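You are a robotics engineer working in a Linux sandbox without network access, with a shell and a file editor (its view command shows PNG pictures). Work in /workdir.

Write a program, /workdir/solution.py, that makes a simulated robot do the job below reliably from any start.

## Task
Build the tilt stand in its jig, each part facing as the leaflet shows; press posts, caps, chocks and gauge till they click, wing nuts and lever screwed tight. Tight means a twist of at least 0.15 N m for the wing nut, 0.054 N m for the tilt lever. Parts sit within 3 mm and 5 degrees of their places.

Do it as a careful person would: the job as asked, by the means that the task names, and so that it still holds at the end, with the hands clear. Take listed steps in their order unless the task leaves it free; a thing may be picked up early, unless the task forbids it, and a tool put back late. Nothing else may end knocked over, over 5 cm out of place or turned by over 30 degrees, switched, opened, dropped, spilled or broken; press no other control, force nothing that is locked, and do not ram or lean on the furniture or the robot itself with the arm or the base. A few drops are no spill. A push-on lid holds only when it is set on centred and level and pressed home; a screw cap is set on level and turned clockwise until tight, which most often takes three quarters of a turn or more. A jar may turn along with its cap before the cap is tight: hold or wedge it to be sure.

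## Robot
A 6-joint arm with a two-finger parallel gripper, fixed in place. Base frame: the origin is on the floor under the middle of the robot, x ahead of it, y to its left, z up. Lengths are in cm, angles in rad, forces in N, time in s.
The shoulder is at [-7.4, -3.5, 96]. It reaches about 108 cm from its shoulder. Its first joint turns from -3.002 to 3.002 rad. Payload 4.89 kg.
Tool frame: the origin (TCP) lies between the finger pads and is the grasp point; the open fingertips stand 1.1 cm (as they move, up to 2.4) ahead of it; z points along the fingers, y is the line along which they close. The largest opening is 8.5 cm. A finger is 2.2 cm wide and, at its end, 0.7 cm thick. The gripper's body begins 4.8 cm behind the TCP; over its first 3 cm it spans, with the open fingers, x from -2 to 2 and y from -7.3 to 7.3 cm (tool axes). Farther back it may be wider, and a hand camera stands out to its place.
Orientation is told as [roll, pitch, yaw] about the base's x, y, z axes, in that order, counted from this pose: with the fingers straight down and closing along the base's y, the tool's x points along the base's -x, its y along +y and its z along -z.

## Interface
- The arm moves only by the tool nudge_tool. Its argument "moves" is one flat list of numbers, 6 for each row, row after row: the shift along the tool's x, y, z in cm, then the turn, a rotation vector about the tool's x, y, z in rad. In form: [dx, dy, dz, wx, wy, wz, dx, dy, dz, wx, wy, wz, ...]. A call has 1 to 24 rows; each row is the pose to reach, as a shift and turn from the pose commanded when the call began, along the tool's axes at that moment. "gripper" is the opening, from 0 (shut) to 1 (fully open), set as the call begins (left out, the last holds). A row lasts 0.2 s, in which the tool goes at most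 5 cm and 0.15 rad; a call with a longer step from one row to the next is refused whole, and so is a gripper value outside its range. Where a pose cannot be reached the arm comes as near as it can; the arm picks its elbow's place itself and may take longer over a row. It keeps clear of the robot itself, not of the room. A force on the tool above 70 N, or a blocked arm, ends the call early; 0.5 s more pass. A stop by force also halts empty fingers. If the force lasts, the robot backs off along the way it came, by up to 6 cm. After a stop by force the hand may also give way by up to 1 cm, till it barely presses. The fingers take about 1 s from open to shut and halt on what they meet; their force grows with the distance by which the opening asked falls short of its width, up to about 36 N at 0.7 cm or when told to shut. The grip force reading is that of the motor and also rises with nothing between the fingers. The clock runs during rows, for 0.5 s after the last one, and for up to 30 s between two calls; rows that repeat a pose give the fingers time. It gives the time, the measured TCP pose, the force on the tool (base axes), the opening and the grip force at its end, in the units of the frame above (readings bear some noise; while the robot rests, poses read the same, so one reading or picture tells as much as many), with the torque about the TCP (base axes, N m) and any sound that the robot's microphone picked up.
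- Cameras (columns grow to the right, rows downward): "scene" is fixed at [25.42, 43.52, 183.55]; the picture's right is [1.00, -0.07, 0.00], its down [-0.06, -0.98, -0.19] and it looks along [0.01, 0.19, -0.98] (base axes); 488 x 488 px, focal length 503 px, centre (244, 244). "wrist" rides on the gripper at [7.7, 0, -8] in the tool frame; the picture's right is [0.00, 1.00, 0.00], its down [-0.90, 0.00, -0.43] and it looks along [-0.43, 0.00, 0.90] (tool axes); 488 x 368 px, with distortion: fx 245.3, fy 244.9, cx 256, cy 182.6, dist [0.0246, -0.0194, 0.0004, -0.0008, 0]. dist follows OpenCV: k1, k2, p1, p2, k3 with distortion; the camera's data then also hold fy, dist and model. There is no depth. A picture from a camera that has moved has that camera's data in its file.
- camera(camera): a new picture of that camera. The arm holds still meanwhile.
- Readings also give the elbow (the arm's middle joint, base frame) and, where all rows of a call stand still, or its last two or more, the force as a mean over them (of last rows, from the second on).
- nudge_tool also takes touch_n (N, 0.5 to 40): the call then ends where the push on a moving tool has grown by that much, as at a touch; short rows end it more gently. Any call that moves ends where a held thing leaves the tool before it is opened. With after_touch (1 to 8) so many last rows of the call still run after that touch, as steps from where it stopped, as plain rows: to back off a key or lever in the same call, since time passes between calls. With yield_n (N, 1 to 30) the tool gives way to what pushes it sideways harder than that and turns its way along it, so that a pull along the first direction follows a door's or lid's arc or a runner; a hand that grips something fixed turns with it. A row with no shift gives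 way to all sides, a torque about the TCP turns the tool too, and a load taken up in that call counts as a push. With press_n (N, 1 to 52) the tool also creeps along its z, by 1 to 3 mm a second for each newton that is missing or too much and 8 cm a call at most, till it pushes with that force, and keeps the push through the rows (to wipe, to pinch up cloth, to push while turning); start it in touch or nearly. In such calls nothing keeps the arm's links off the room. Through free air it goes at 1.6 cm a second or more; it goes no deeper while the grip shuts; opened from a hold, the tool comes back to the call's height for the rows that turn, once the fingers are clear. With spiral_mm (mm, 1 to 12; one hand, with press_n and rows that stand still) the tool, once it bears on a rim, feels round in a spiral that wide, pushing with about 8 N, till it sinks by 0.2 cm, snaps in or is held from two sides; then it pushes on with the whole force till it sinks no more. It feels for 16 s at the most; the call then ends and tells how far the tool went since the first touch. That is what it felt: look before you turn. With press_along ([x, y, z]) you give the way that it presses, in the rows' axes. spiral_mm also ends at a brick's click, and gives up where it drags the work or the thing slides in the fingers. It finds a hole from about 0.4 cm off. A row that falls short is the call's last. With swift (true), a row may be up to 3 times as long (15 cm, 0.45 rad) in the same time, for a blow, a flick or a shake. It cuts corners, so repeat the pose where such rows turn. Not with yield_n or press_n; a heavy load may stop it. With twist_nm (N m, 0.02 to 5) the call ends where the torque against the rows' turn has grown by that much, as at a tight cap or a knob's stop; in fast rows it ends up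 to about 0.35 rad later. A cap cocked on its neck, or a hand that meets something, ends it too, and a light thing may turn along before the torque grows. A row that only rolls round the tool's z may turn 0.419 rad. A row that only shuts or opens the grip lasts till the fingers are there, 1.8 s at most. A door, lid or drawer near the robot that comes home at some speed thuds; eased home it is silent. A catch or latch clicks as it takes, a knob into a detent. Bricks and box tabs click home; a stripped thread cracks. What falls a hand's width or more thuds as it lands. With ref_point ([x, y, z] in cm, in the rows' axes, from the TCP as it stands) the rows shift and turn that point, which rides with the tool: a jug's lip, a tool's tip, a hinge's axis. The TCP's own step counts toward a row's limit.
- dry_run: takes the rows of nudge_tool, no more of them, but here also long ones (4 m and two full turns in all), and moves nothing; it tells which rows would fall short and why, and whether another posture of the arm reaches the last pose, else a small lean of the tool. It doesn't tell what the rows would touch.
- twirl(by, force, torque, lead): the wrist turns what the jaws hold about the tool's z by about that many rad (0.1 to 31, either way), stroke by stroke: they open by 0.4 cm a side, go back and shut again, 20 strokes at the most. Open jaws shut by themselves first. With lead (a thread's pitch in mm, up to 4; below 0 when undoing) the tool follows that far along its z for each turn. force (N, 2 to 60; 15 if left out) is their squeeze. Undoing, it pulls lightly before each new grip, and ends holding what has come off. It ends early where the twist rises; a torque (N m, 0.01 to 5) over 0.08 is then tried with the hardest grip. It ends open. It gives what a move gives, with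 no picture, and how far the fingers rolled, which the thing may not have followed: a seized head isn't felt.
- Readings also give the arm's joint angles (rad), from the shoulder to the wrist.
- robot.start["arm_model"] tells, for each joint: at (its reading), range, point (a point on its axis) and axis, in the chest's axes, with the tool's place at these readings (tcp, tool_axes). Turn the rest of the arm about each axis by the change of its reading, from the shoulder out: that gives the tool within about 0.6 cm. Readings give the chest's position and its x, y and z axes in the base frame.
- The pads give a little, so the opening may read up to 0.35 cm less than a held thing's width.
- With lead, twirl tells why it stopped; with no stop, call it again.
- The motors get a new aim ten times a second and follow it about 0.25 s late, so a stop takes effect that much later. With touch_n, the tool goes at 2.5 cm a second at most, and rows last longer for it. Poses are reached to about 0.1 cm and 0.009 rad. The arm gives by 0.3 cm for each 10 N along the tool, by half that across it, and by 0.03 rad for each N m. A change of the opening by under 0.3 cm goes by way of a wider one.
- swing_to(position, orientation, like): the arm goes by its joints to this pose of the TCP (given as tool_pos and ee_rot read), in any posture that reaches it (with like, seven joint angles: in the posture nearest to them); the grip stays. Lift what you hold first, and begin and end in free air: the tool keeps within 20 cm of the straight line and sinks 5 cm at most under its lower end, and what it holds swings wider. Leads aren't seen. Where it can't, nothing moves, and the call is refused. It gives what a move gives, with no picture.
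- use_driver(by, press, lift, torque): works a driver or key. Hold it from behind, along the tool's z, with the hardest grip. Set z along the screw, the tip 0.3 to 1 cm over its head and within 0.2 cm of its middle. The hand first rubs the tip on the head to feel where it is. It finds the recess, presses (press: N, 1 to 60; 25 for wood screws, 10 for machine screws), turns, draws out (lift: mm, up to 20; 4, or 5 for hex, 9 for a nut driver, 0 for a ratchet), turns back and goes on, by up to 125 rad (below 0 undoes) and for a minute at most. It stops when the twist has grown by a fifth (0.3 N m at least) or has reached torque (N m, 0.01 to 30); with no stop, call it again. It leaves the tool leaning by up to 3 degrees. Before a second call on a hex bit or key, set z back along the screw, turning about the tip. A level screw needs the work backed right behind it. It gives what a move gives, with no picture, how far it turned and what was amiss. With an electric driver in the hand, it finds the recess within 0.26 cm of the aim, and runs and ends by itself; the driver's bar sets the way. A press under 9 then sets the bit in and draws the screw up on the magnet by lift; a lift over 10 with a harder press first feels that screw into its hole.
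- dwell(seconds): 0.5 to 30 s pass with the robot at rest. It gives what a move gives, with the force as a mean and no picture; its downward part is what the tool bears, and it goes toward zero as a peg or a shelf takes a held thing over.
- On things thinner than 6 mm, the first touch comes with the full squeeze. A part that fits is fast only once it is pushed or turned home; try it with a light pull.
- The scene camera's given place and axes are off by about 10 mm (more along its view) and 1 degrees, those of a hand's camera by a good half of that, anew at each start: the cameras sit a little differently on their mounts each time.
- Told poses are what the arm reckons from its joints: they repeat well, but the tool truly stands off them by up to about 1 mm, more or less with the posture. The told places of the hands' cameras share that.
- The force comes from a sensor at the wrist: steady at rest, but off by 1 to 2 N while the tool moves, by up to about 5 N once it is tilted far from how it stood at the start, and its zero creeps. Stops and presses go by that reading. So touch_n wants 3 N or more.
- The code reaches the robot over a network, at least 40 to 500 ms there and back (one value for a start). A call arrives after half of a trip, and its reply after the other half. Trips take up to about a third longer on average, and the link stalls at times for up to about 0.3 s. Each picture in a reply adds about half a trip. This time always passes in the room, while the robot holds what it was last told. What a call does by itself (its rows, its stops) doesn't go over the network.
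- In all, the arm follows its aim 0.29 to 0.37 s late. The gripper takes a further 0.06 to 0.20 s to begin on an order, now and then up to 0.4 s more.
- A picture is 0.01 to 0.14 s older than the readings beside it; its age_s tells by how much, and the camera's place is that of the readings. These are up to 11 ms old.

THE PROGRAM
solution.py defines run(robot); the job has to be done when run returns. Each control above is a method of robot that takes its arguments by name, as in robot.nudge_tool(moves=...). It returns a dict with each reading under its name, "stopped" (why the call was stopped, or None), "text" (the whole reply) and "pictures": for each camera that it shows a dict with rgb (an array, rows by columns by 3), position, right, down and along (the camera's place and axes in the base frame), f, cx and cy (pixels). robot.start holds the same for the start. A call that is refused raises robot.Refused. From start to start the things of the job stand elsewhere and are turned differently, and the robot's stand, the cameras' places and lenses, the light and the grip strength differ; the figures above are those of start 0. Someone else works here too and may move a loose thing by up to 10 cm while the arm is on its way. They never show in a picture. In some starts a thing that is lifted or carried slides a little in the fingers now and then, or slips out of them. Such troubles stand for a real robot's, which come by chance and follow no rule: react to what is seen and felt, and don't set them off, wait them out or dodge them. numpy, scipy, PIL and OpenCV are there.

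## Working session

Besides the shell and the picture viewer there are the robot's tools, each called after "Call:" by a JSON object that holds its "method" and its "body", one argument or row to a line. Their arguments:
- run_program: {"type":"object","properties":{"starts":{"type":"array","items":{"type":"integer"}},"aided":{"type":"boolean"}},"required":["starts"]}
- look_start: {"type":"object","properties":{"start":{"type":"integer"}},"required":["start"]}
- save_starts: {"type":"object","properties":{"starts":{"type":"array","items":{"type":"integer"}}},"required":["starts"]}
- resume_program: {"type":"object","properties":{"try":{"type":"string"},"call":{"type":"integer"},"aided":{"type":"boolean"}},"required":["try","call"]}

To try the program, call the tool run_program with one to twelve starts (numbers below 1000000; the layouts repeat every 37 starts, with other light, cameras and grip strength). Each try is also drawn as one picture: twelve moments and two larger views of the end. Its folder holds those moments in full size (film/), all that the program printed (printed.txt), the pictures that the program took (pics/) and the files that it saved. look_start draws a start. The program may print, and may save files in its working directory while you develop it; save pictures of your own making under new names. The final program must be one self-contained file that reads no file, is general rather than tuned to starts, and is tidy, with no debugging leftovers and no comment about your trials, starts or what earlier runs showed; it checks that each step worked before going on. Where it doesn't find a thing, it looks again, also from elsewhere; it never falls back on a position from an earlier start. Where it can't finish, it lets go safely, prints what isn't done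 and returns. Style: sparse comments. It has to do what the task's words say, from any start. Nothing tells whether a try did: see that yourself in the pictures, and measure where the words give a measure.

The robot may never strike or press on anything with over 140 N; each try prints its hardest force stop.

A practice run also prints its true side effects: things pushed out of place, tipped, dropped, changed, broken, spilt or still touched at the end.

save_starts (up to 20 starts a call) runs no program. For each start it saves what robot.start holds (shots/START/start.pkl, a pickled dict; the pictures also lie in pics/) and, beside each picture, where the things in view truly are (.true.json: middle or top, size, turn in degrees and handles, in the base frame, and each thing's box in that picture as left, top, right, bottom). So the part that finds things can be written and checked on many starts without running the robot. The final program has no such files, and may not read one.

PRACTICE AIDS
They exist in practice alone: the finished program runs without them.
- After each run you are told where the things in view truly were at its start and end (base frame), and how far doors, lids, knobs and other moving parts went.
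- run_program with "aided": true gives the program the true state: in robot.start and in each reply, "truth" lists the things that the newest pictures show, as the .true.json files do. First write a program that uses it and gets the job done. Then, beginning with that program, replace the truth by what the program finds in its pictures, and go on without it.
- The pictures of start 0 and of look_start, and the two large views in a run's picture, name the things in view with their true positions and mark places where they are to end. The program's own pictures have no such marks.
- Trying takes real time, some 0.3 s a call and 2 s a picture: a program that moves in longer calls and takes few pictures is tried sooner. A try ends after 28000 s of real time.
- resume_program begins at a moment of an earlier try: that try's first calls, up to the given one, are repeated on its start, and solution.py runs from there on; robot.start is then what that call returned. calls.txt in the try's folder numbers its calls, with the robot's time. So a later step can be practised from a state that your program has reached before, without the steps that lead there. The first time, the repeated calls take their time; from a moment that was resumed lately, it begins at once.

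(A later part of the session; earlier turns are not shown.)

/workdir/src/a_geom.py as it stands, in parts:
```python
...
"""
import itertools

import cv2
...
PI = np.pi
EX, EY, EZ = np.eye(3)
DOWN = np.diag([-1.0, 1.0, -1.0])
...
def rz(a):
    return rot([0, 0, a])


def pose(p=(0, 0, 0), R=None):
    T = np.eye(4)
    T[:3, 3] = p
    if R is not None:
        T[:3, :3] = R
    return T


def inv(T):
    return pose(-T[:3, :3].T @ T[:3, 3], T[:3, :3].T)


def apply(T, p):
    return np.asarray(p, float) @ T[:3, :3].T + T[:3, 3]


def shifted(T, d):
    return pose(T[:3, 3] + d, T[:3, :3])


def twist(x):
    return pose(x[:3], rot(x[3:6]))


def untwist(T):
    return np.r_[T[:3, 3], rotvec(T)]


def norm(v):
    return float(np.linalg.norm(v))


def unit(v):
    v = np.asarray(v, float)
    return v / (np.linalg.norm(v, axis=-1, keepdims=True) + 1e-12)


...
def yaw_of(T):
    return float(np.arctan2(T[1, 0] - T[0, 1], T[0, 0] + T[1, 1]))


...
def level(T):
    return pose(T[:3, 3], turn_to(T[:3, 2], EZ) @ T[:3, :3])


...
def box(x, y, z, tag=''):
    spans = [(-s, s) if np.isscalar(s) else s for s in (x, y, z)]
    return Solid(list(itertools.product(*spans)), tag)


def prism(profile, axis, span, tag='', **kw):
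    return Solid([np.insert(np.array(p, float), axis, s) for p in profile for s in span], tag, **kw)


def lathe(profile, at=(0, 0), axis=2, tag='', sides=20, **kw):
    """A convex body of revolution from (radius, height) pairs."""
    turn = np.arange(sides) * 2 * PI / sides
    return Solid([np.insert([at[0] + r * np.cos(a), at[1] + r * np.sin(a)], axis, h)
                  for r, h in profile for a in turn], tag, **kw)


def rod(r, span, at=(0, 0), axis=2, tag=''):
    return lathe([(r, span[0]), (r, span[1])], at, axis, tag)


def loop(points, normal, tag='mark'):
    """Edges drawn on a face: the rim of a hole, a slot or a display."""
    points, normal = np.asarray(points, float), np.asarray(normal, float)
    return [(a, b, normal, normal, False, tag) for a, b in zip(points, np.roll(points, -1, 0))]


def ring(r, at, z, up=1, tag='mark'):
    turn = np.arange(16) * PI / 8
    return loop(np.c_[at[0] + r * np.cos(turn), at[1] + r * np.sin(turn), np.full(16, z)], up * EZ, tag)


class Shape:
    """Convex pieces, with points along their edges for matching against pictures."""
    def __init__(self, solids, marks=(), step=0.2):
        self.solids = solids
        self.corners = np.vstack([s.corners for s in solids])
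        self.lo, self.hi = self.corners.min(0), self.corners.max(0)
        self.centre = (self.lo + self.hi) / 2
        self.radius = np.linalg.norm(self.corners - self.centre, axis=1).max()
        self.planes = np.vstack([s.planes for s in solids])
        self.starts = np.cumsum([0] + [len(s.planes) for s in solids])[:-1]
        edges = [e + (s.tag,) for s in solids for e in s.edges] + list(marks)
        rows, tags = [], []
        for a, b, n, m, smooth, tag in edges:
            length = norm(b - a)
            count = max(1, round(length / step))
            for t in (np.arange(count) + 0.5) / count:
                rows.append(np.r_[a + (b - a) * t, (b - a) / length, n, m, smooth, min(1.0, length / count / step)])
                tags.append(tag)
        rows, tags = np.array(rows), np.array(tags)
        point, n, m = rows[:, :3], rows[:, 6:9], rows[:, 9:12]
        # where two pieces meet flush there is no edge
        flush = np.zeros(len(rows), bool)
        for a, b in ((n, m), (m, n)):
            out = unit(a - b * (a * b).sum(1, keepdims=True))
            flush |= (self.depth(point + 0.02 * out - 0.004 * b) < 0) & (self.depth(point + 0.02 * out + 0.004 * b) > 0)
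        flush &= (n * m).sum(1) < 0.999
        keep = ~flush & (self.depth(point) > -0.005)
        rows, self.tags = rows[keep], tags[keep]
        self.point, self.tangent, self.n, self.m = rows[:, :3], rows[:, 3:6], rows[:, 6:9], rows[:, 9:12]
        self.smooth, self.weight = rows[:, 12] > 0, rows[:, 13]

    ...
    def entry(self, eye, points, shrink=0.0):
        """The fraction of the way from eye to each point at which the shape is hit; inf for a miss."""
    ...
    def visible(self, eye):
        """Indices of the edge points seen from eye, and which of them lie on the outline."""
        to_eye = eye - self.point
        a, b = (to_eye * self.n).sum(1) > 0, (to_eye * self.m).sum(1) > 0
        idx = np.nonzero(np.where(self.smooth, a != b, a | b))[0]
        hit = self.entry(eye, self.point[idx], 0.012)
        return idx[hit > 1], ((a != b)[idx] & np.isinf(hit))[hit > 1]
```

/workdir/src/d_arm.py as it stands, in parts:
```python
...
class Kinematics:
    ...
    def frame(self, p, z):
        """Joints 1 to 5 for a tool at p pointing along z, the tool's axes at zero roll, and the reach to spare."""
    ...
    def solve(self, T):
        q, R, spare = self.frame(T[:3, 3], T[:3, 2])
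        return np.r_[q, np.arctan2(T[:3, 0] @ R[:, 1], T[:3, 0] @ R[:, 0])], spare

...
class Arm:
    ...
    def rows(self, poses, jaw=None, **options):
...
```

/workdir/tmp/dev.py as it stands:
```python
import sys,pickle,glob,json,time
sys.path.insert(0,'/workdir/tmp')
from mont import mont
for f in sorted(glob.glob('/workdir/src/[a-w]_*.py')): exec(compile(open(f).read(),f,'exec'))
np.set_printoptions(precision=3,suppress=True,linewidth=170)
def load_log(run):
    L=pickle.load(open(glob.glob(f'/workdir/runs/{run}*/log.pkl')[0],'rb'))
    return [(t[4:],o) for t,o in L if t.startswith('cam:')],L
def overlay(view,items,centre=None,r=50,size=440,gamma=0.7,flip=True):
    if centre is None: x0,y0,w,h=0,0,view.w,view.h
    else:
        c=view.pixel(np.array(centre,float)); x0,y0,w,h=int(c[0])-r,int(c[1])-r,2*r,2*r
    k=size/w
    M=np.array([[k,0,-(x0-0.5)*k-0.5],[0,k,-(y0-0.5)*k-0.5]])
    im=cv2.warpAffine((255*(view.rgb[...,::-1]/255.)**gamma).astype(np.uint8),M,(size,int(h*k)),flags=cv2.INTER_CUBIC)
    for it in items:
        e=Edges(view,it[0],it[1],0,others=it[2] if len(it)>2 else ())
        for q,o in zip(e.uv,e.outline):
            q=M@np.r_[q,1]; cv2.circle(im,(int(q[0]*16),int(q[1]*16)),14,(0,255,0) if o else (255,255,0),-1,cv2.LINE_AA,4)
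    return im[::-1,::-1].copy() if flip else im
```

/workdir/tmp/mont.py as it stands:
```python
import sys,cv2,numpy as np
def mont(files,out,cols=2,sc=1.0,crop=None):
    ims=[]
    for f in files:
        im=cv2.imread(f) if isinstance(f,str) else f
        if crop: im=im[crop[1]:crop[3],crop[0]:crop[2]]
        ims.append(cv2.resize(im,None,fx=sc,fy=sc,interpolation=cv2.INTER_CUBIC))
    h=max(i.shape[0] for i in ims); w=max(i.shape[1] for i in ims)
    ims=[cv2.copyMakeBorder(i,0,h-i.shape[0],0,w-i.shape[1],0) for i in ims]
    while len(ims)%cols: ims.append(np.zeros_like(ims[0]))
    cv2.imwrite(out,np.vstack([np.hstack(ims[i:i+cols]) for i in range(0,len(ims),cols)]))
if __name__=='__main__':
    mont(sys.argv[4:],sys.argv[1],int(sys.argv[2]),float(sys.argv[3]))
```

```bash
cd /workdir && cp -r src src_old && python3 - <<'E'
import re
s=open('src/a_geom.py').read()
s=s.replace("import itertools\n","import functools\nimport itertools\n")
open('src/a_geom.py','w').write(s)
E
cat > src/b_parts.py <<'E'


# ---------------------------------------------------------------- the kit

SIDES = (-1, 1)
HERE = np.eye(4)
TABLE, BASE_TOP, FOOT, FORK, AXLE, DECK = -1.8, 0.8, 0.73, 5.6, 5.0, 0.8
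BEARING_X, STUD_Y, PIN_Y, POST_AT = 8.85, 5.2, -2.3, (4.53, -5.2)
BOARD_X, BOARD_Y = (-34, 34), (-13.5, 18.5)


def rectangle(x, y, z):
    return [(-x, -y, z), (x, -y, z), (x, y, z), (-x, y, z)]


BOARD = Shape(
    [box(BOARD_X, BOARD_Y, (TABLE, 0), 'board')]
    + [box(11.6, (s * 7.6, s * 8.4), (0, 0.78), 'rim') for s in SIDES]
    + [box((s * 10.8, s * 11.6), 7.6, (0, 0.78), 'rim') for s in SIDES], step=0.4)

BASE = Shape(
    [box(10.7, 7.5, (0, BASE_TOP), 'base')]
    + [rod(0.29, (BASE_TOP, top), (s * x, y), tag='pin') for s in SIDES
       for x, y, top in ((BEARING_X, STUD_Y, 2.95), (BEARING_X, PIN_Y, 1.8), (*POST_AT, 1.77))], step=0.2)

SHAPES = {
    'upright': Shape(
        [box(0.9, (-3.2, 6.4), (0, FOOT), 'foot'), box(0.7, 1.4, (FOOT, 4.58))]
        + [box(0.7, (s * 0.44, s * 1.4), (4.58, FORK)) for s in SIDES]
        + [lathe([(0.23, FORK), (0.23, 6.0), (0.13, 6.2)], (0, s), sides=12, outline_only=True) for s in SIDES],
        [e for y in (PIN_Y, STUD_Y) for e in ring(0.33, (0, y), FOOT) + ring(0.33, (0, y), 0, -1)], 0.2),
    'washer': Shape([rod(0.9, (0, 0.3))], ring(0.32, (0, 0), 0.3) + ring(0.32, (0, 0), 0, -1), 0.15),
    'nut': Shape(
        [rod(0.7, (0, 1.0))]
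        + [prism([(s * x, z) for x, z in ((0.6, 0.2), (1.6, 0.9), (1.6, 1.6), (1.3, 1.9), (0.9, 1.9), (0.55, 1.0))],
                 1, (-0.2, 0.2)) for s in SIDES],
        ring(0.32, (0, 0), 1.0) + ring(0.32, (0, 0), 0, -1), 0.15),
    'post': Shape([rod(0.645, (0, 5.38))], step=0.15),
    'platform': Shape(
        [box(6.78, (-8.39, 5.19), (0.41, DECK), 'plate'), box(2.2, (4.62, 5.19), (DECK, 2.25), 'handle'),
         box(1.3, (-7.51, -6.89), (DECK, 1.48), 'rib'), rod(0.4, (-9.8, 10.0), axis=0, tag='axle'),
         box((10.0, 11.4), 0.7, (-0.7, 0.67), 'hub'), rod(0.26, (0.67, 1.73), (10.7, 0), tag='hub')]
        + [box((s * 4.99, s * 5.59), (-3.26, -0.74), (DECK, 1.45), 'rib') for s in SIDES]
        + [rod(0.68, (s * 7.44, s * 8.03), axis=0, tag='axle') for s in SIDES], step=0.3),
    'cap': Shape([box(0.685, 1.78, (0, 1.36))], step=0.15),
    'chock': Shape(
        [box(0.8, 0.3, (0, 0.9))]
        + [prism([(s * 1.75, 0), (s * 0.3, 0), (s * 0.3, 0.9), (s * 1.75, 1.7)], 0, (-0.8, 0.8)) for s in SIDES],
        loop(rectangle(0.38, 1.32, 0), -EZ), 0.15),
    'gauge': Shape([box(1.87, 0.97, (0, 2.96))], step=0.15),
    'lever': Shape(
        [rod(0.65, (0, 1.1)), rod(0.4, (1.1, 4.88)),
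         lathe([(1.08, 4.88), (1.11, 5.1), (1.1, 6.36), (0.66, 6.78)], tag='knob', outline_only=True)], step=0.15),
}


def reach_of_tips(opening):
    """How far the fingertips stand ahead of the TCP."""
    return np.sqrt(5.715 ** 2 - (opening / 2 - 0.55) ** 2) - 3.245


def hand(opening):
    return hand_shape(round(opening * 5) / 5)


@functools.lru_cache(None)
def hand_shape(opening):
    h, t = opening / 2, reach_of_tips(opening)
    swing = np.arctan2(h - 0.55, t + 3.245) + 0.88

    def link(a, b):
        return [np.add(p, 0.6 * rz(u)[:2, 0]) for p in (a, b) for u in np.arange(4) * PI / 2]

    finger = [([(h, t), (h + 0.7, t), (h + 0.7, t - 3.75), (h, t - 3.75)], 1.1, 'pad'),
              ([(h + 0.7, t - 0.3), (h + 1.35, t - 1.6), (h + 3, t - 4.7), (h + 2.6, t - 5.7), (h + 0.2, t - 4.6)], 0.75, 'finger'),
              (link((1.27, -7.7), (h + 0.72, t - 4.45)), 1.95, 'finger'),
              (link((h + 2.6, t - 5.1), (3.06 + 3.15 * np.sin(swing), -8.35 + 3.15 * np.cos(swing))), 1.35, 'finger')]
    return Shape([prism(np.array(profile) * (s, 1), 0, (-width, width), tag) for s in SIDES for profile, width, tag in finger]
                 + [box(1.95, 4, (-9, -6.4), 'finger'), box(3.75, 4.2, (-15, -7.6), 'body')], step=0.35)
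E
cat > src/c_view.py <<'E'


# ---------------------------------------------------------------- pictures

class View:
    """One picture and the pose of its camera."""

    def __init__(self, pic, frame=HERE):
        self.img = np.ascontiguousarray(pic['rgb']).astype(np.float32)
        self.h, self.w = self.img.shape[:2]
        u, _, vt = np.linalg.svd(np.c_[pic['right'], pic['down'], pic['along']])
        self.T = self.told = inv(frame) @ pose(pic['position'], u @ vt)
        self.f = self.told_f = np.array([pic['f'], pic.get('fy', pic['f'])])
        self.c = np.array([pic['cx'], pic['cy']]) - 0.5
        self.dist = np.array(pic.get('dist', np.zeros(5)), float)
        self.free = np.ones((self.h, self.w), bool)
        self.tool = self.opening = None

    @property
    def eye(self):
        return self.T[:3, 3]

    def project(self, points):
        """Pixels of points given in the camera's frame."""
        z = np.maximum(points[..., 2], 0.3)
        x, y = points[..., 0] / z, points[..., 1] / z
        k1, k2, p1, p2, k3 = self.dist
        r = np.minimum(x * x + y * y, 2.0)
        k = 1 + r * (k1 + r * (k2 + r * k3))
        return np.stack([x * k + 2 * p1 * x * y + p2 * (r + 2 * x * x),
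                         y * k + 2 * p2 * x * y + p1 * (r + 2 * y * y)], -1) * self.f + self.c

    def pixel(self, points):
        return self.project(apply(inv(self.T), points))

    def rays(self, uv):
        K = np.array([[self.f[0], 0, self.c[0]], [0, self.f[1], self.c[1]], [0, 0, 1]])
        xy = cv2.undistortPoints(np.asarray(uv, float).reshape(-1, 1, 2), K, self.dist).reshape(-1, 2)
        return unit(np.c_[xy, np.ones(len(xy))]) @ self.T[:3, :3].T

    def sees(self, uv, margin=3):
        u, v = np.round(uv[..., 0]).astype(int), np.round(uv[..., 1]).astype(int)
        inside = (u >= margin) & (u < self.w - margin) & (v >= margin) & (v < self.h - margin)
        return inside & self.free[v.clip(0, self.h - 1), u.clip(0, self.w - 1)]

    def cover(self, things, grow=0):
        """The pixels covered by (solids, pose) pairs."""
        mask = np.zeros((self.h, self.w), np.uint8)
        for solids, T in things:
            for solid in solids:
                p = apply(inv(self.T) @ T, solid.corners)
                if p[:, 2].max() > 1:
                    uv = np.round(self.project(p).clip(-2000, 2000) * 8).astype(np.int32)
                    cv2.fillConvexPoly(mask, cv2.convexHull(uv), 1, shift=3)
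        return cv2.dilate(mask, np.ones((2 * grow + 1,) * 2, np.uint8)) > 0

    def hide_fingers(self, tool, grow=3):
        fingers = [s for s in hand(self.opening).solids if s.tag != 'body']
        self.free = ~self.cover([(fingers, tool)], grow)


def sample(img, uv, border=cv2.BORDER_REPLICATE):
    uv = np.asarray(uv, np.float32)
    flat = uv.reshape(-1, 2)
    padded = np.resize(flat, (-(-len(flat) // 1024), 1024, 2)) if len(flat) > 1024 else flat[None]
    out = cv2.remap(img, padded, None, cv2.INTER_LINEAR, borderMode=border)
    return out.reshape((-1,) + img.shape[2:])[:len(flat)].reshape(uv.shape[:-1] + img.shape[2:])


class Edges:
    """The edges of a shape at pose T as one view should show them, and the picture's edges near them."""

    def __init__(self, view, shape, T, reach, others=(), img=None):
        C = inv(view.T) @ T
        idx, outline = shape.visible(inv(C)[:3, 3])
        p = apply(C, shape.point[idx])
        uv = view.project(p)
        along = view.project(p + 0.01 * shape.tangent[idx] @ C[:3, :3].T) - uv
        stretch = np.linalg.norm(along, axis=1) * p[:, 2] / (0.01 * view.f[0])
        ok = view.sees(uv) & (p[:, 2] > 2) & (stretch > 0.25)
        for other, To in others:
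            if ok.any():
                O = inv(To) @ view.T
                ok[ok] = other.entry(O[:3, 3], apply(O, p[ok]), 0.015) > 1
        self.idx, self.p, self.uv, self.outline, self.C = idx[ok], p[ok], uv[ok], outline[ok], C
        spacing = shape.length[self.idx] * stretch[ok] * view.f[0] / self.p[:, 2]
        self.weight = np.minimum(spacing / 3, 1)
        along = unit(along[ok])
        self.normal = np.c_[along[:, 1], -along[:, 0]]
        x, y, z = self.p.T
        a, b = (self.normal * view.f).T
        self.grad = np.c_[a / z, b / z, -(a * x + b * y) / z ** 2]
        self.offset = self.strength = np.zeros(0)
        if reach and len(self.idx):
            self.search(view.img if img is None else img, along, reach)

    def search(self, img, along, reach):
        s = np.arange(-reach - 1.5, reach + 1.6, 0.5)
        line = self.uv[:, None] + self.normal[:, None] * s[:, None]
        colour = sample(img, [line - along[:, None], line, line + along[:, None]]).mean(0)
        step = np.linalg.norm(colour[:, 3:] - colour[:, :-3], axis=2)
        mid = (s[3:] + s[:-3])[1:-1] / 2
        before, here, after = step[:, :-2], step[:, 1:-1], step[:, 2:]
        peak = (here >= before) & (here > after)
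        best = np.argmax(peak * np.sqrt(here) * np.exp(-0.5 * (mid / (0.6 * reach)) ** 2), axis=1)
        row = np.arange(len(best))
        a, b, c = before[row, best], here[row, best], after[row, best]
        self.offset = mid[best] + np.clip(0.25 * (c - a) / np.maximum(2 * b - a - c, 1e-3), -0.25, 0.25)
        floor = 3 + 0.04 * colour.mean((1, 2))
        self.strength = peak[row, best] * b ** 2 / (b ** 2 + (2 * floor) ** 2)

    def pull(self, scale):
        return self.weight * self.strength / (1 + (self.offset / scale) ** 2) ** 2

    def by_object(self, centre):
        """How the edges move with a twist of the object about a point of its own frame."""
        g = self.grad @ self.C[:3, :3]
        return np.c_[g, np.cross(apply(inv(self.C), self.p) - centre, g)]

    def by_camera(self):
        return -np.c_[self.grad, np.cross(self.p, self.grad)]
E
sed -i 's/smooth, min(1.0, length \/ count \/ step)\]/smooth, length \/ count]/; s/self.smooth, self.weight = /self.smooth, self.length = /' src/a_geom.py
cat > src/e_jig.py <<'E'


# ---------------------------------------------------------------- finding the jig

def blue_of(img):
    r, g, b = cv2.split(cv2.GaussianBlur(img, (0, 0), 1.0) + 4)
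    return ((b > 1.02 * r) & (b > 0.98 * g) & (b > 30) & (r > 0.45 * b)).astype(np.float32)


def spot_board(view):
    """The jig's rough pose from the scene camera, and how well the board's outline matches there."""
    blue = 2 * blue_of(view.img) - 1
    u, v = np.meshgrid(np.arange(-44, 45.0), np.arange(-44, 45.0))
    templates = []
    for yaw in np.arange(0, 2 * PI, PI / 45):
        x, y = np.moveaxis(np.stack([u, v], -1) @ rz(yaw)[:2, :2], -1, 0)
        outside = np.maximum(abs(x) - BOARD_X[1], np.maximum(BOARD_Y[0] - y, y - BOARD_Y[1]))
        base = (abs(x) < 11.6) & (abs(y) < 8.4)
        templates.append((yaw, np.where(base, -1, np.where(outside < 0, 1, -1.0 * (outside < 4))).astype(np.float32)))
    best = (-1, HERE)
    for distance in np.arange(80, 141, 4):
        middle = view.eye + view.T[:3, 2] * distance
        grid = middle + np.stack(np.meshgrid(np.arange(-80, 81.0), np.arange(-80, 81.0), [0]), -1)[:, :, 0]
        plan = sample(blue, view.pixel(grid), cv2.BORDER_CONSTANT)
        for yaw, template in templates:
            _, score, _, (i, j) = cv2.minMaxLoc(cv2.matchTemplate(plan, template, cv2.TM_CCORR))
            if score / abs(template).sum() > best[0]:
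                best = (score / abs(template).sum(), pose(grid[j + 44, i + 44], rz(yaw)))
    return best


class Lens:
    """What the wrist camera's true place and focal length differ by from the told ones."""

    def __init__(self):
        self.shift, self.zoom, self.offset = np.zeros(6), 0.0, np.zeros(3)

    def place(self, view, slack=np.zeros(6)):
        view.T = shifted(view.told, -self.offset) @ twist(self.shift) @ twist(slack)
        view.f = view.told_f * (1 + self.zoom)

    def calibrate(self, views, rough=True):
        """Fits lens and jig to the board's edges; gives the jig's pose in the views' frame and the share of edges found."""
        if len(views) > 3:
            A = np.vstack([np.c_[v.tool[:3, :3], np.eye(3)] for v in views])
            self.offset = np.linalg.lstsq(A, np.concatenate([(v.told - v.tool)[:3, 3] for v in views]), rcond=None)[0][3:]
        sigma = np.r_[3, 3, 3, 0.001, 0.001, 0.05, 1, 1, 1.5, 0.02, 0.02, 0.02, 0.005, ([0.03] * 3 + [0.0012] * 3) * len(views)]
        x = np.r_[np.zeros(6), self.shift, self.zoom, np.zeros(6 * len(views))]
        masks = [cv2.GaussianBlur(blue_of(v.img), (0, 0), 1)[..., None].repeat(3, 2) * 100 for v in views]
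        for reach in (24, 24, 16, 12, 8, 6) * rough + (4, 3, 2, 2, 1.5, 1.5):
            H, g, found = np.diag(sigma ** -2), -x / sigma ** 2, []
            for i, view in enumerate(views):
                own = np.arange(13 + 6 * i, 19 + 6 * i)
                self.place(view, x[own])
                view.hide_fingers(view.tool, int(reach) + 2)
                for shape, other in ((BOARD, BASE), (BASE, BOARD))[:1 if reach > 4 else 2]:
                    e = Edges(view, shape, twist(x), reach, [(other, twist(x))], masks[i] if reach > 4 else None)
                    A = np.c_[e.by_object(0), e.by_camera(), ((e.uv - view.c) * e.normal).sum(1), e.by_camera()]
                    w = e.pull(reach / 2.5) * min(1, 4 / reach) ** 2
                    cols = np.r_[:13, own]
                    H[np.ix_(cols, cols)] += A.T @ (A * w[:, None])
                    g[cols] += A.T @ (w * e.offset)
                    found.append((w.sum(), e.weight.sum()))
            x += np.linalg.solve(H, g)
            self.shift, self.zoom = x[6:12].copy(), x[12]
        self.slacks = x[13:].reshape(-1, 6)
        return twist(x), np.divide(*np.sum(found, 0))
E
cat >> tmp/dev.py <<'E'
def tool_of(o): return pose(o['tool_pos'],Rotation.from_euler('xyz',o['ee_rot']).as_matrix()@DOWN)
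def jig_from_truth(T):
    b=[t for t in T if t['name']=='stand base']
    if b: return pose(np.r_[b[0]['centre'][:2],75.8],rz(np.radians(b[0]['yaw'])))
    ps=[t for t in T if t['name']=='rest post']; R=rz(np.radians(ps[0]['yaw']))
    p=min(ps,key=lambda t:(R.T@t['centre'])[0]); o=np.array(p['centre'])-R@[16,-9,0]; o[2]=75.8
    return pose(o,R)
def wview(o,J):
    v=View(o['pictures']['wrist'],J); v.tool=inv(J)@tool_of(o['_last']); v.opening=o['_last']['opening']; return v
E
sed -i 's/view.rgb\[/view.img[/' tmp/dev.py
cat > tmp/t.py <<'E'
exec(open('/workdir/tmp/dev.py').read())
for s in range(40):
    st=pickle.load(open(f'shots/{s}/start.pkl','rb')); t0=time.time()
    sc,J=spot_board(View(st['pictures']['scene'])); dt=time.time()-t0
    tr=json.load(open(glob.glob(f'shots/{s}/pics/*scene.true.json')[0])); tr=tr if isinstance(tr,list) else tr['things']
    try: D=inv(jig_from_truth(tr))@J; print(s,round(sc,2),D[:3,3].round(1),np.degrees(yaw_of(D)).round(1),round(dt,1),end=' | ')
    except Exception as e: print(s,sc,e)
for r in ('0','10','15','16','33','34'):
    C,L=load_log('011_start'+r); st=L[0][1]; sc,J=spot_board(View(st['pictures']['scene']))
    V=[wview(o,J) for t,o in C if t=='survey']; lens=Lens(); t0=time.time()
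    D,f=lens.calibrate(V); E=inv(jig_from_truth(st['truth']))@J@D
    print('\n',r,untwist(E),round(f,2),lens.shift,round(lens.zoom,4),lens.offset,'slack',lens.slacks.std(0)*[1,1,1,1e3,1e3,1e3],round(time.time()-t0,1))
E
python3 tmp/t.py
```

```text
0 0.9 [2.8 0.8 1.8] 0.0 1.3 | 1 0.71 [-0.4  2.2 -1.1] 1.0 1.3 | 2 0.58 [ 2.1  1.5 -0.6] 1.0 1.3 | 3 0.77 [ 1.7  2.2 -2.2] 1.0 1.3 | 4 0.72 [ 1.1 -0.3 -0.1] 1.0 1.3 | 5 0.75 [-2.3  0.7 -0.4] 1.0 1.4 | 6 0.74 [-0.8 -0.7 -4.8] 1.0 1.4 | 7 0.67 [-1.1  2.2 -1.5] 1.0 1.3 | 8 0.74 [ 3.3  1.7 -0. ] 1.0 1.3 | 9 0.78 [1.3 3.5 1.4] 1.0 1.3 | 10 0.76 [-2.   0.5 -2.5] 1.0 1.3 | 11 0.75 [-0.3  1.9 -2.1] 0.0 1.3 | 12 0.71 [-0.6  2.8 -2.2] 1.0 1.3 | 13 0.78 [ 0.9 -3.6  2.4] 0.0 1.3 | 14 0.78 [-1.4 -0.3 -1.5] 0.0 1.2 | 15 0.72 [-3.4  0.9  0.8] 1.0 1.2 | 16 0.77 [ 1.6  0.4 -0. ] 1.0 1.2 | 17 0.72 [-1.9  0.1 -1.5] 1.0 1.2 | 18 0.9 [-0.4 -0.7 -1.9] 0.0 1.2 | 19 0.76 [-2.6  1.3 -0.6] 1.0 1.3 | 20 0.71 [-0.4  0.4 -0.9] -3.0 1.3 | 21 0.75 [ 0.3 -0.3 -2.9] 1.0 1.2 | 22 0.74 [-2.   0.7 -1. ] 1.0 1.3 | 23 0.78 [-0.7 -0.9  0.7] 0.0 1.3 | 24 0.79 [-2.1 -0.3  2. ] 0.0 1.3 | 25 0.78 [ 0.1  0.8 -3. ] 1.0 1.3 | 26 0.75 [ 0.1 -1.1  0.6] 0.0 1.3 | 27 0.7 [ 2.6 -0.7 -1.7] -3.0 1.3 | 28 0.79 [-1.5 -0.4 -2.4] 1.0 1.3 | 29 0.85 [-2.1 -1.2  1.4] 1.0 1.3 | 30 0.79 [-1.1  0.3  1.9] 0.0 1.3 | 31 0.75 [ 0.  -1.1 -2. ] 0.0 1.3 | 32 0.79 [-1.2 -0.2 -0.6] 0.0 1.3 | 33 0.7 [ 1.3  1.9 -0.6] 1.0 1.3 | 34 0.76 [2.6 0.9 1.5] 1.0 1.3 | 35 0.82 [-0.5  0.6  0.8] 0.0 1.3 | 36 0.68 [ 0.6 -0.6 -4. ] 1.0 1.3 | 37 0.89 [ 0.4 -0.7 -0.1] 0.0 1.3 | 38 0.75 [ 0.5 -0.1 -1.1] 1.0 1.3 | 39 0.6 [ 3.8 -2.5  0.7] 1.0 1.3 | 
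 0 [ 0.522  0.407  1.506 -0.001  0.003 -0.012] 0.27 [ 0.061  1.03  -0.301 -0.003  0.006  0.026] -0.0292 [-0.052 -0.039  0.017] slack [0.029 0.031 0.049 1.196 2.076 1.37 ] 0.5

 10 [-0.013 -0.02  -0.007 -0.001 -0.001 -0.   ] 0.6 [-0.069 -0.427 -0.931  0.007  0.003 -0.003] -0.0013 [ 0.031 -0.084 -0.048] slack [0.013 0.018 0.018 0.558 0.146 0.259] 0.5

 15 [-0.761  0.095  1.613 -0.    -0.001 -0.012] 0.35 [ 0.215  0.624 -0.378 -0.01  -0.011  0.012] 0.0049 [ 0.061  0.021 -0.056] slack [0.045 0.038 0.044 1.837 3.044 1.107] 0.4

 16 [ 0.018  0.001  0.214  0.    -0.001 -0.002] 0.58 [0.148 0.252 0.549 0.001 0.004 0.006] 0.0013 [ 0.039 -0.032 -0.047] slack [0.021 0.017 0.025 0.599 0.498 0.264] 0.5

 33 [ 0.019  0.047  1.075 -0.     0.002 -0.009] 0.47 [-0.276  0.294 -0.992  0.007  0.01   0.004] 0.0001 [-0.05   0.01  -0.047] slack [0.044 0.023 0.05  1.239 2.048 0.984] 0.5

 34 [-0.033  0.036  0.952 -0.     0.    -0.008] 0.48 [ 1.03   0.434 -0.18   0.005  0.002  0.003] 0.0047 [ 0.051  0.001 -0.007] slack [0.034 0.024 0.057 1.185 1.283 0.897] 0.5
```

```bash
cd /workdir && python3 - <<'E'
s=open('src/e_jig.py').read()
a=s.index("def spot_board"); b=s.index("class Lens")
s=s[:a]+'''def spot_board(views, middles, yaws, span):
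    """The jig's rough pose from the board's colour, tried around each of the middles, and how well it matches."""
    blues = [(2 * blue_of(v.img) - 1) * v.free for v in views]
    cells = np.stack(np.meshgrid(*[np.arange(-44, 45.0)] * 2), -1)
    templates = []
    for yaw in yaws:
        x, y = np.moveaxis(cells @ rz(yaw)[:2, :2], -1, 0)
        outside = np.maximum(abs(x) - BOARD_X[1], np.maximum(BOARD_Y[0] - y, y - BOARD_Y[1]))
        inside = np.maximum(11.6 - abs(x), 0) * np.maximum(8.4 - abs(y), 0) > 0
        templates.append(np.where(inside, -1, np.where(outside < 0, 1, -1.0 * (outside < 4))).astype(np.float32))
    best = (-1, HERE)
    for middle in middles:
        grid = middle + np.stack(np.meshgrid(*[np.arange(-44.0 - span, 45 + span)] * 2, [0]), -1)[:, :, 0]
        plans = [sample(blue, v.pixel(grid), cv2.BORDER_CONSTANT) for v, blue in zip(views, blues)]
        plan = sum(plans) / np.maximum(1, sum(abs(p) for p in plans))
        for yaw, template in zip(yaws, templates):
            _, score, _, (i, j) = cv2.minMaxLoc(cv2.matchTemplate(plan, template, cv2.TM_CCORR))
            if score / abs(template).sum() > best[0]:
                best = (score / abs(template).sum(), pose(grid[j + 44, i + 44], rz(yaw)))
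    return best


'''+s[b:]
s=s.replace("def calibrate(self, views, rough=True):","def calibrate(self, views, jig):")
s=s.replace("x = np.r_[np.zeros(6), self.shift,","x = np.r_[untwist(jig), self.shift,")
s=s.replace("(24, 24, 16, 12, 8, 6) * rough + (4, 3, 2, 2, 1.5, 1.5)","(20, 20, 16, 12, 10, 8, 6, 5, 4, 4, 3, 3, 2, 2, 1.5, 1.5)")
s=s.replace("""for shape, other in ((BOARD, BASE), (BASE, BOARD))[:1 if reach > 4 else 2]:
                    e = Edges(view, shape, twist(x), reach, [(other, twist(x))], masks[i] if reach > 4 else None)
""","""T = twist(x)
                for e in ([Edges(view, BLUE_AREA, T, reach, img=masks[i])] if reach > 5 else
                          [Edges(view, BOARD, T, reach, [(BASE, T)]), Edges(view, BASE, T, reach, [(BOARD, T)])]):
""").replace("view.hide_fingers(view.tool, int(reach) + 2)\n                T","view.hide_fingers(view.tool, int(reach) + 2)\n                T")
s=s.replace("def blue_of","BLUE_AREA = Shape([box(BOARD_X, BOARD_Y, (-0.1, 0)), box(11.6, 8.4, (0.2, 0.3))], step=0.6)\n\n\ndef blue_of")
open('src/e_jig.py','w').write(s)
E
cat >> tmp/dev.py <<'E'
def calibrated(r):
    C,L=load_log(r); st=L[0][1]; v=View(st['pictures']['scene'])
    sc,J=spot_board([v],[v.eye+v.T[:3,2]*d for d in range(80,141,4)],np.arange(0,2*PI,PI/45),36)
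    V=[wview(o,J) for t,o in C if t=='survey']; lens=Lens()
    for v in V: v.hide_fingers(v.tool,20)
    sc2,D0=spot_board(V,[EZ*z for z in np.arange(-8,8.1,0.7)],np.arange(-0.1,0.11,0.02),7)
    D,f=lens.calibrate(V,D0); J=level(J@D); lens.offset=level(D)[:3,:3].T@lens.offset
    E=inv(jig_from_truth(st['truth']))@J
    print(r,round(sc2,2),untwist(inv(D0)@D)[:3],untwist(E),round(f,2),lens.shift,round(lens.zoom,4),'slack',lens.slacks.std(0)*[1,1,1,1e3,1e3,1e3])
    out=[]
    for t,o in C:
        if 'wrist' in o['pictures']: v=wview(o,J); lens.place(v); v.hide_fingers(v.tool); v.tag=t; out.append(v)
    return J,lens,out,C,L
E
cat > tmp/t.py <<'E'
exec(open('/workdir/tmp/dev.py').read())
ims=[]
for r in ('0','10','15','16','33','34'):
    J,lens,V,C,L=calibrated('011_start'+r)
    if r in('0','33'):
        for v in V[:6]: ims.append(overlay(v,[(BOARD,HERE,[(BASE,HERE)]),(BASE,HERE,[(BOARD,HERE)])],size=640))
mont(ims,'tmp/a.png',3)
E
python3 tmp/t.py
```

```text
011_start0 0.71 [0.292 0.178 0.581] [ 0.084 -0.018 -0.042 -0.    -0.     0.   ] 0.58 [ 0.238  0.12  -0.17  -0.01   0.004  0.012] -0.0016 slack [0.025 0.007 0.021 0.768 0.807 0.42 ]
011_start10 0.71 [ 0.006 -0.54   0.035] [ 0.013 -0.031  0.012 -0.    -0.    -0.   ] 0.62 [-0.084 -0.437 -0.964  0.006  0.003 -0.003] -0.0011 slack [0.015 0.015 0.019 0.514 0.284 0.212]
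011_start15 0.62 [ 0.361  1.12  -0.4  ] [ 0.028  0.063  0.1    0.    -0.    -0.   ] 0.59 [ 0.145  0.27   1.351 -0.006 -0.012  0.001] -0.0015 slack [0.027 0.014 0.008 0.644 0.65  0.423]
011_start16 0.71 [ 0.436  0.568 -0.29 ] [ 0.043 -0.02   0.086  0.    -0.    -0.   ] 0.62 [0.108 0.218 0.754 0.002 0.005 0.005] -0.0016 slack [0.019 0.014 0.016 0.478 0.463 0.263]
011_start33 0.72 [-0.338  0.125 -0.486] [-0.027 -0.034 -0.027 -0.     0.     0.   ] 0.62 [-0.454 -0.166  0.121  0.007  0.013 -0.003] -0.0014 slack [0.024 0.014 0.02  0.569 0.552 0.512]
011_start34 0.66 [-0.686  0.16  -0.459] [-0.029 -0.009  0.063 -0.    -0.     0.   ] 0.57 [ 0.928  0.193  0.836  0.008  0.005 -0.004] -0.0006 slack [0.027 0.017 0.011 0.49  0.65  0.242]
```

```bash
cd /workdir && cat > tmp/t.py <<'E'
exec(open('/workdir/tmp/dev.py').read())
def chroma(c): l=np.log(c+3); return np.stack([l[...,0]-l[...,1],l[...,1]-l[...,2],l.mean(-1)],-1)
gx,gy=np.meshgrid(np.arange(-32,33,1.),np.arange(-12,18,1.)); B=np.c_[gx.ravel(),gy.ravel(),0*gx.ravel()]; B=B[(abs(B[:,0])>13)|(abs(B[:,1])>10)]
gx,gy=np.meshgrid(np.arange(-50,51,1.),np.arange(-17,22,1.)); Tb=np.c_[gx.ravel(),gy.ravel(),0*gx.ravel()-1.8]; Tb=Tb[(abs(Tb[:,0])>37)|(Tb[:,1]<-15)]
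S={}
for r in ('0','10','15','16','33','34'):
    J,lens,V,C,L=calibrated('011_start'+r); tr=L[0][1]['truth']+[o for t,o in C if t=='scene'][0]['truth']
    sv=View(L[0][1]['pictures']['scene'],J); rows=[]
    for v in V:
        def at(P):
            uv=v.pixel(P); ok=v.sees(uv)&(apply(inv(v.T),P)[:,2]>3); return chroma(sample(v.img,uv[ok])) if ok.sum()>20 else None
        b,t=at(B),at(Tb)
        if b is None: continue
        mb=np.median(b,0); rows.append(mb); S.setdefault('board',[]).append(b-mb)
        if t is not None: S.setdefault('table',[]).append(t-mb)
        for th in tr:
            n=th['name'].split()[-1]; c=apply(inv(J),th['centre'])
            if n in('upright','chock','gauge','cap','platform','nut','post','washer'):
                if n=='upright': c=apply(inv(J),np.array(th['centre'])+rz(np.radians(th['yaw']))@[0,-1.6,0])
                P=c+np.random.default_rng(0).normal(0,0.15,(30,3)); p=at(P)
                if p is not None and norm(v.eye-c)<35: S.setdefault(n,[]).append(p-mb)
    print('   board raw',np.percentile(rows,[0,50,100],axis=0).round(2).tolist())
im=np.zeros((700,1400,3),np.uint8); col=dict(board=(255,100,0),table=(150,180,200),upright=(0,120,255),chock=(0,255,255),gauge=(0,0,255),cap=(120,120,120),platform=(150,200,0),nut=(255,0,255),post=(255,255,255),washer=(0,255,0))
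for n,v in S.items():
    v=np.vstack(v); print(n,np.percentile(v,[10,50,90],axis=0).round(2).tolist())
    for p in v[np.random.permutation(len(v))[:2500]]:
        cv2.circle(im,(int(300+p[0]*180),int(600-p[1]*220)),1,col[n],-1); cv2.circle(im,(int(1050+p[2]*180),int(600-p[1]*220)),1,col[n],-1)
cv2.imwrite('tmp/a.png',im)
E
python3 tmp/t.py | grep -v slack
```

```text
   board raw [[-0.1, -0.15, 3.92], [-0.08, -0.13, 4.53], [-0.03, -0.07, 4.77]]
   board raw [[-0.19, -0.19, 4.51], [-0.19, -0.19, 4.88], [-0.17, -0.18, 4.99]]
   board raw [[-0.06, -0.1, 3.92], [-0.05, -0.09, 4.68], [0.03, -0.0, 4.83]]
   board raw [[-0.19, -0.16, 3.75], [-0.18, -0.15, 4.69], [-0.06, 0.02, 4.85]]
   board raw [[-0.19, -0.21, 4.21], [-0.17, -0.2, 4.83], [-0.13, -0.17, 5.05]]
   board raw [[-0.14, -0.16, 3.9], [-0.13, -0.15, 4.56], [-0.07, -0.07, 4.77]]
board [[-0.55, -0.02, -0.58], [0.0, 0.0, 0.0], [0.09, 0.18, 0.22]]
table [[0.33, 0.43, -0.46], [0.37, 0.5, 0.15], [0.42, 0.57, 0.48]]
platform [[-1.04, 0.14, -0.32], [-0.89, 0.16, -0.09], [-0.68, 0.18, 0.02]]
post [[0.18, 0.17, -0.45], [0.22, 0.23, -0.24], [0.29, 0.3, -0.05]]
gauge [[1.13, 0.23, -1.46], [1.41, 0.37, -0.97], [1.6, 0.56, -0.41]]
nut [[0.08, 0.07, -1.87], [0.25, 0.26, -0.85], [0.44, 0.61, -0.04]]
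washer [[0.21, 0.22, -0.68], [0.31, 0.39, -0.25], [0.4, 0.58, 0.35]]
upright [[0.38, 0.5, -1.59], [0.97, 1.26, -0.98], [1.16, 1.93, -0.07]]
cap [[0.15, 0.13, -1.6], [0.22, 0.21, -1.08], [0.33, 0.35, -0.6]]
chock [[0.35, 1.32, -1.19], [0.4, 1.83, -0.29], [0.52, 2.53, 0.04]]
```

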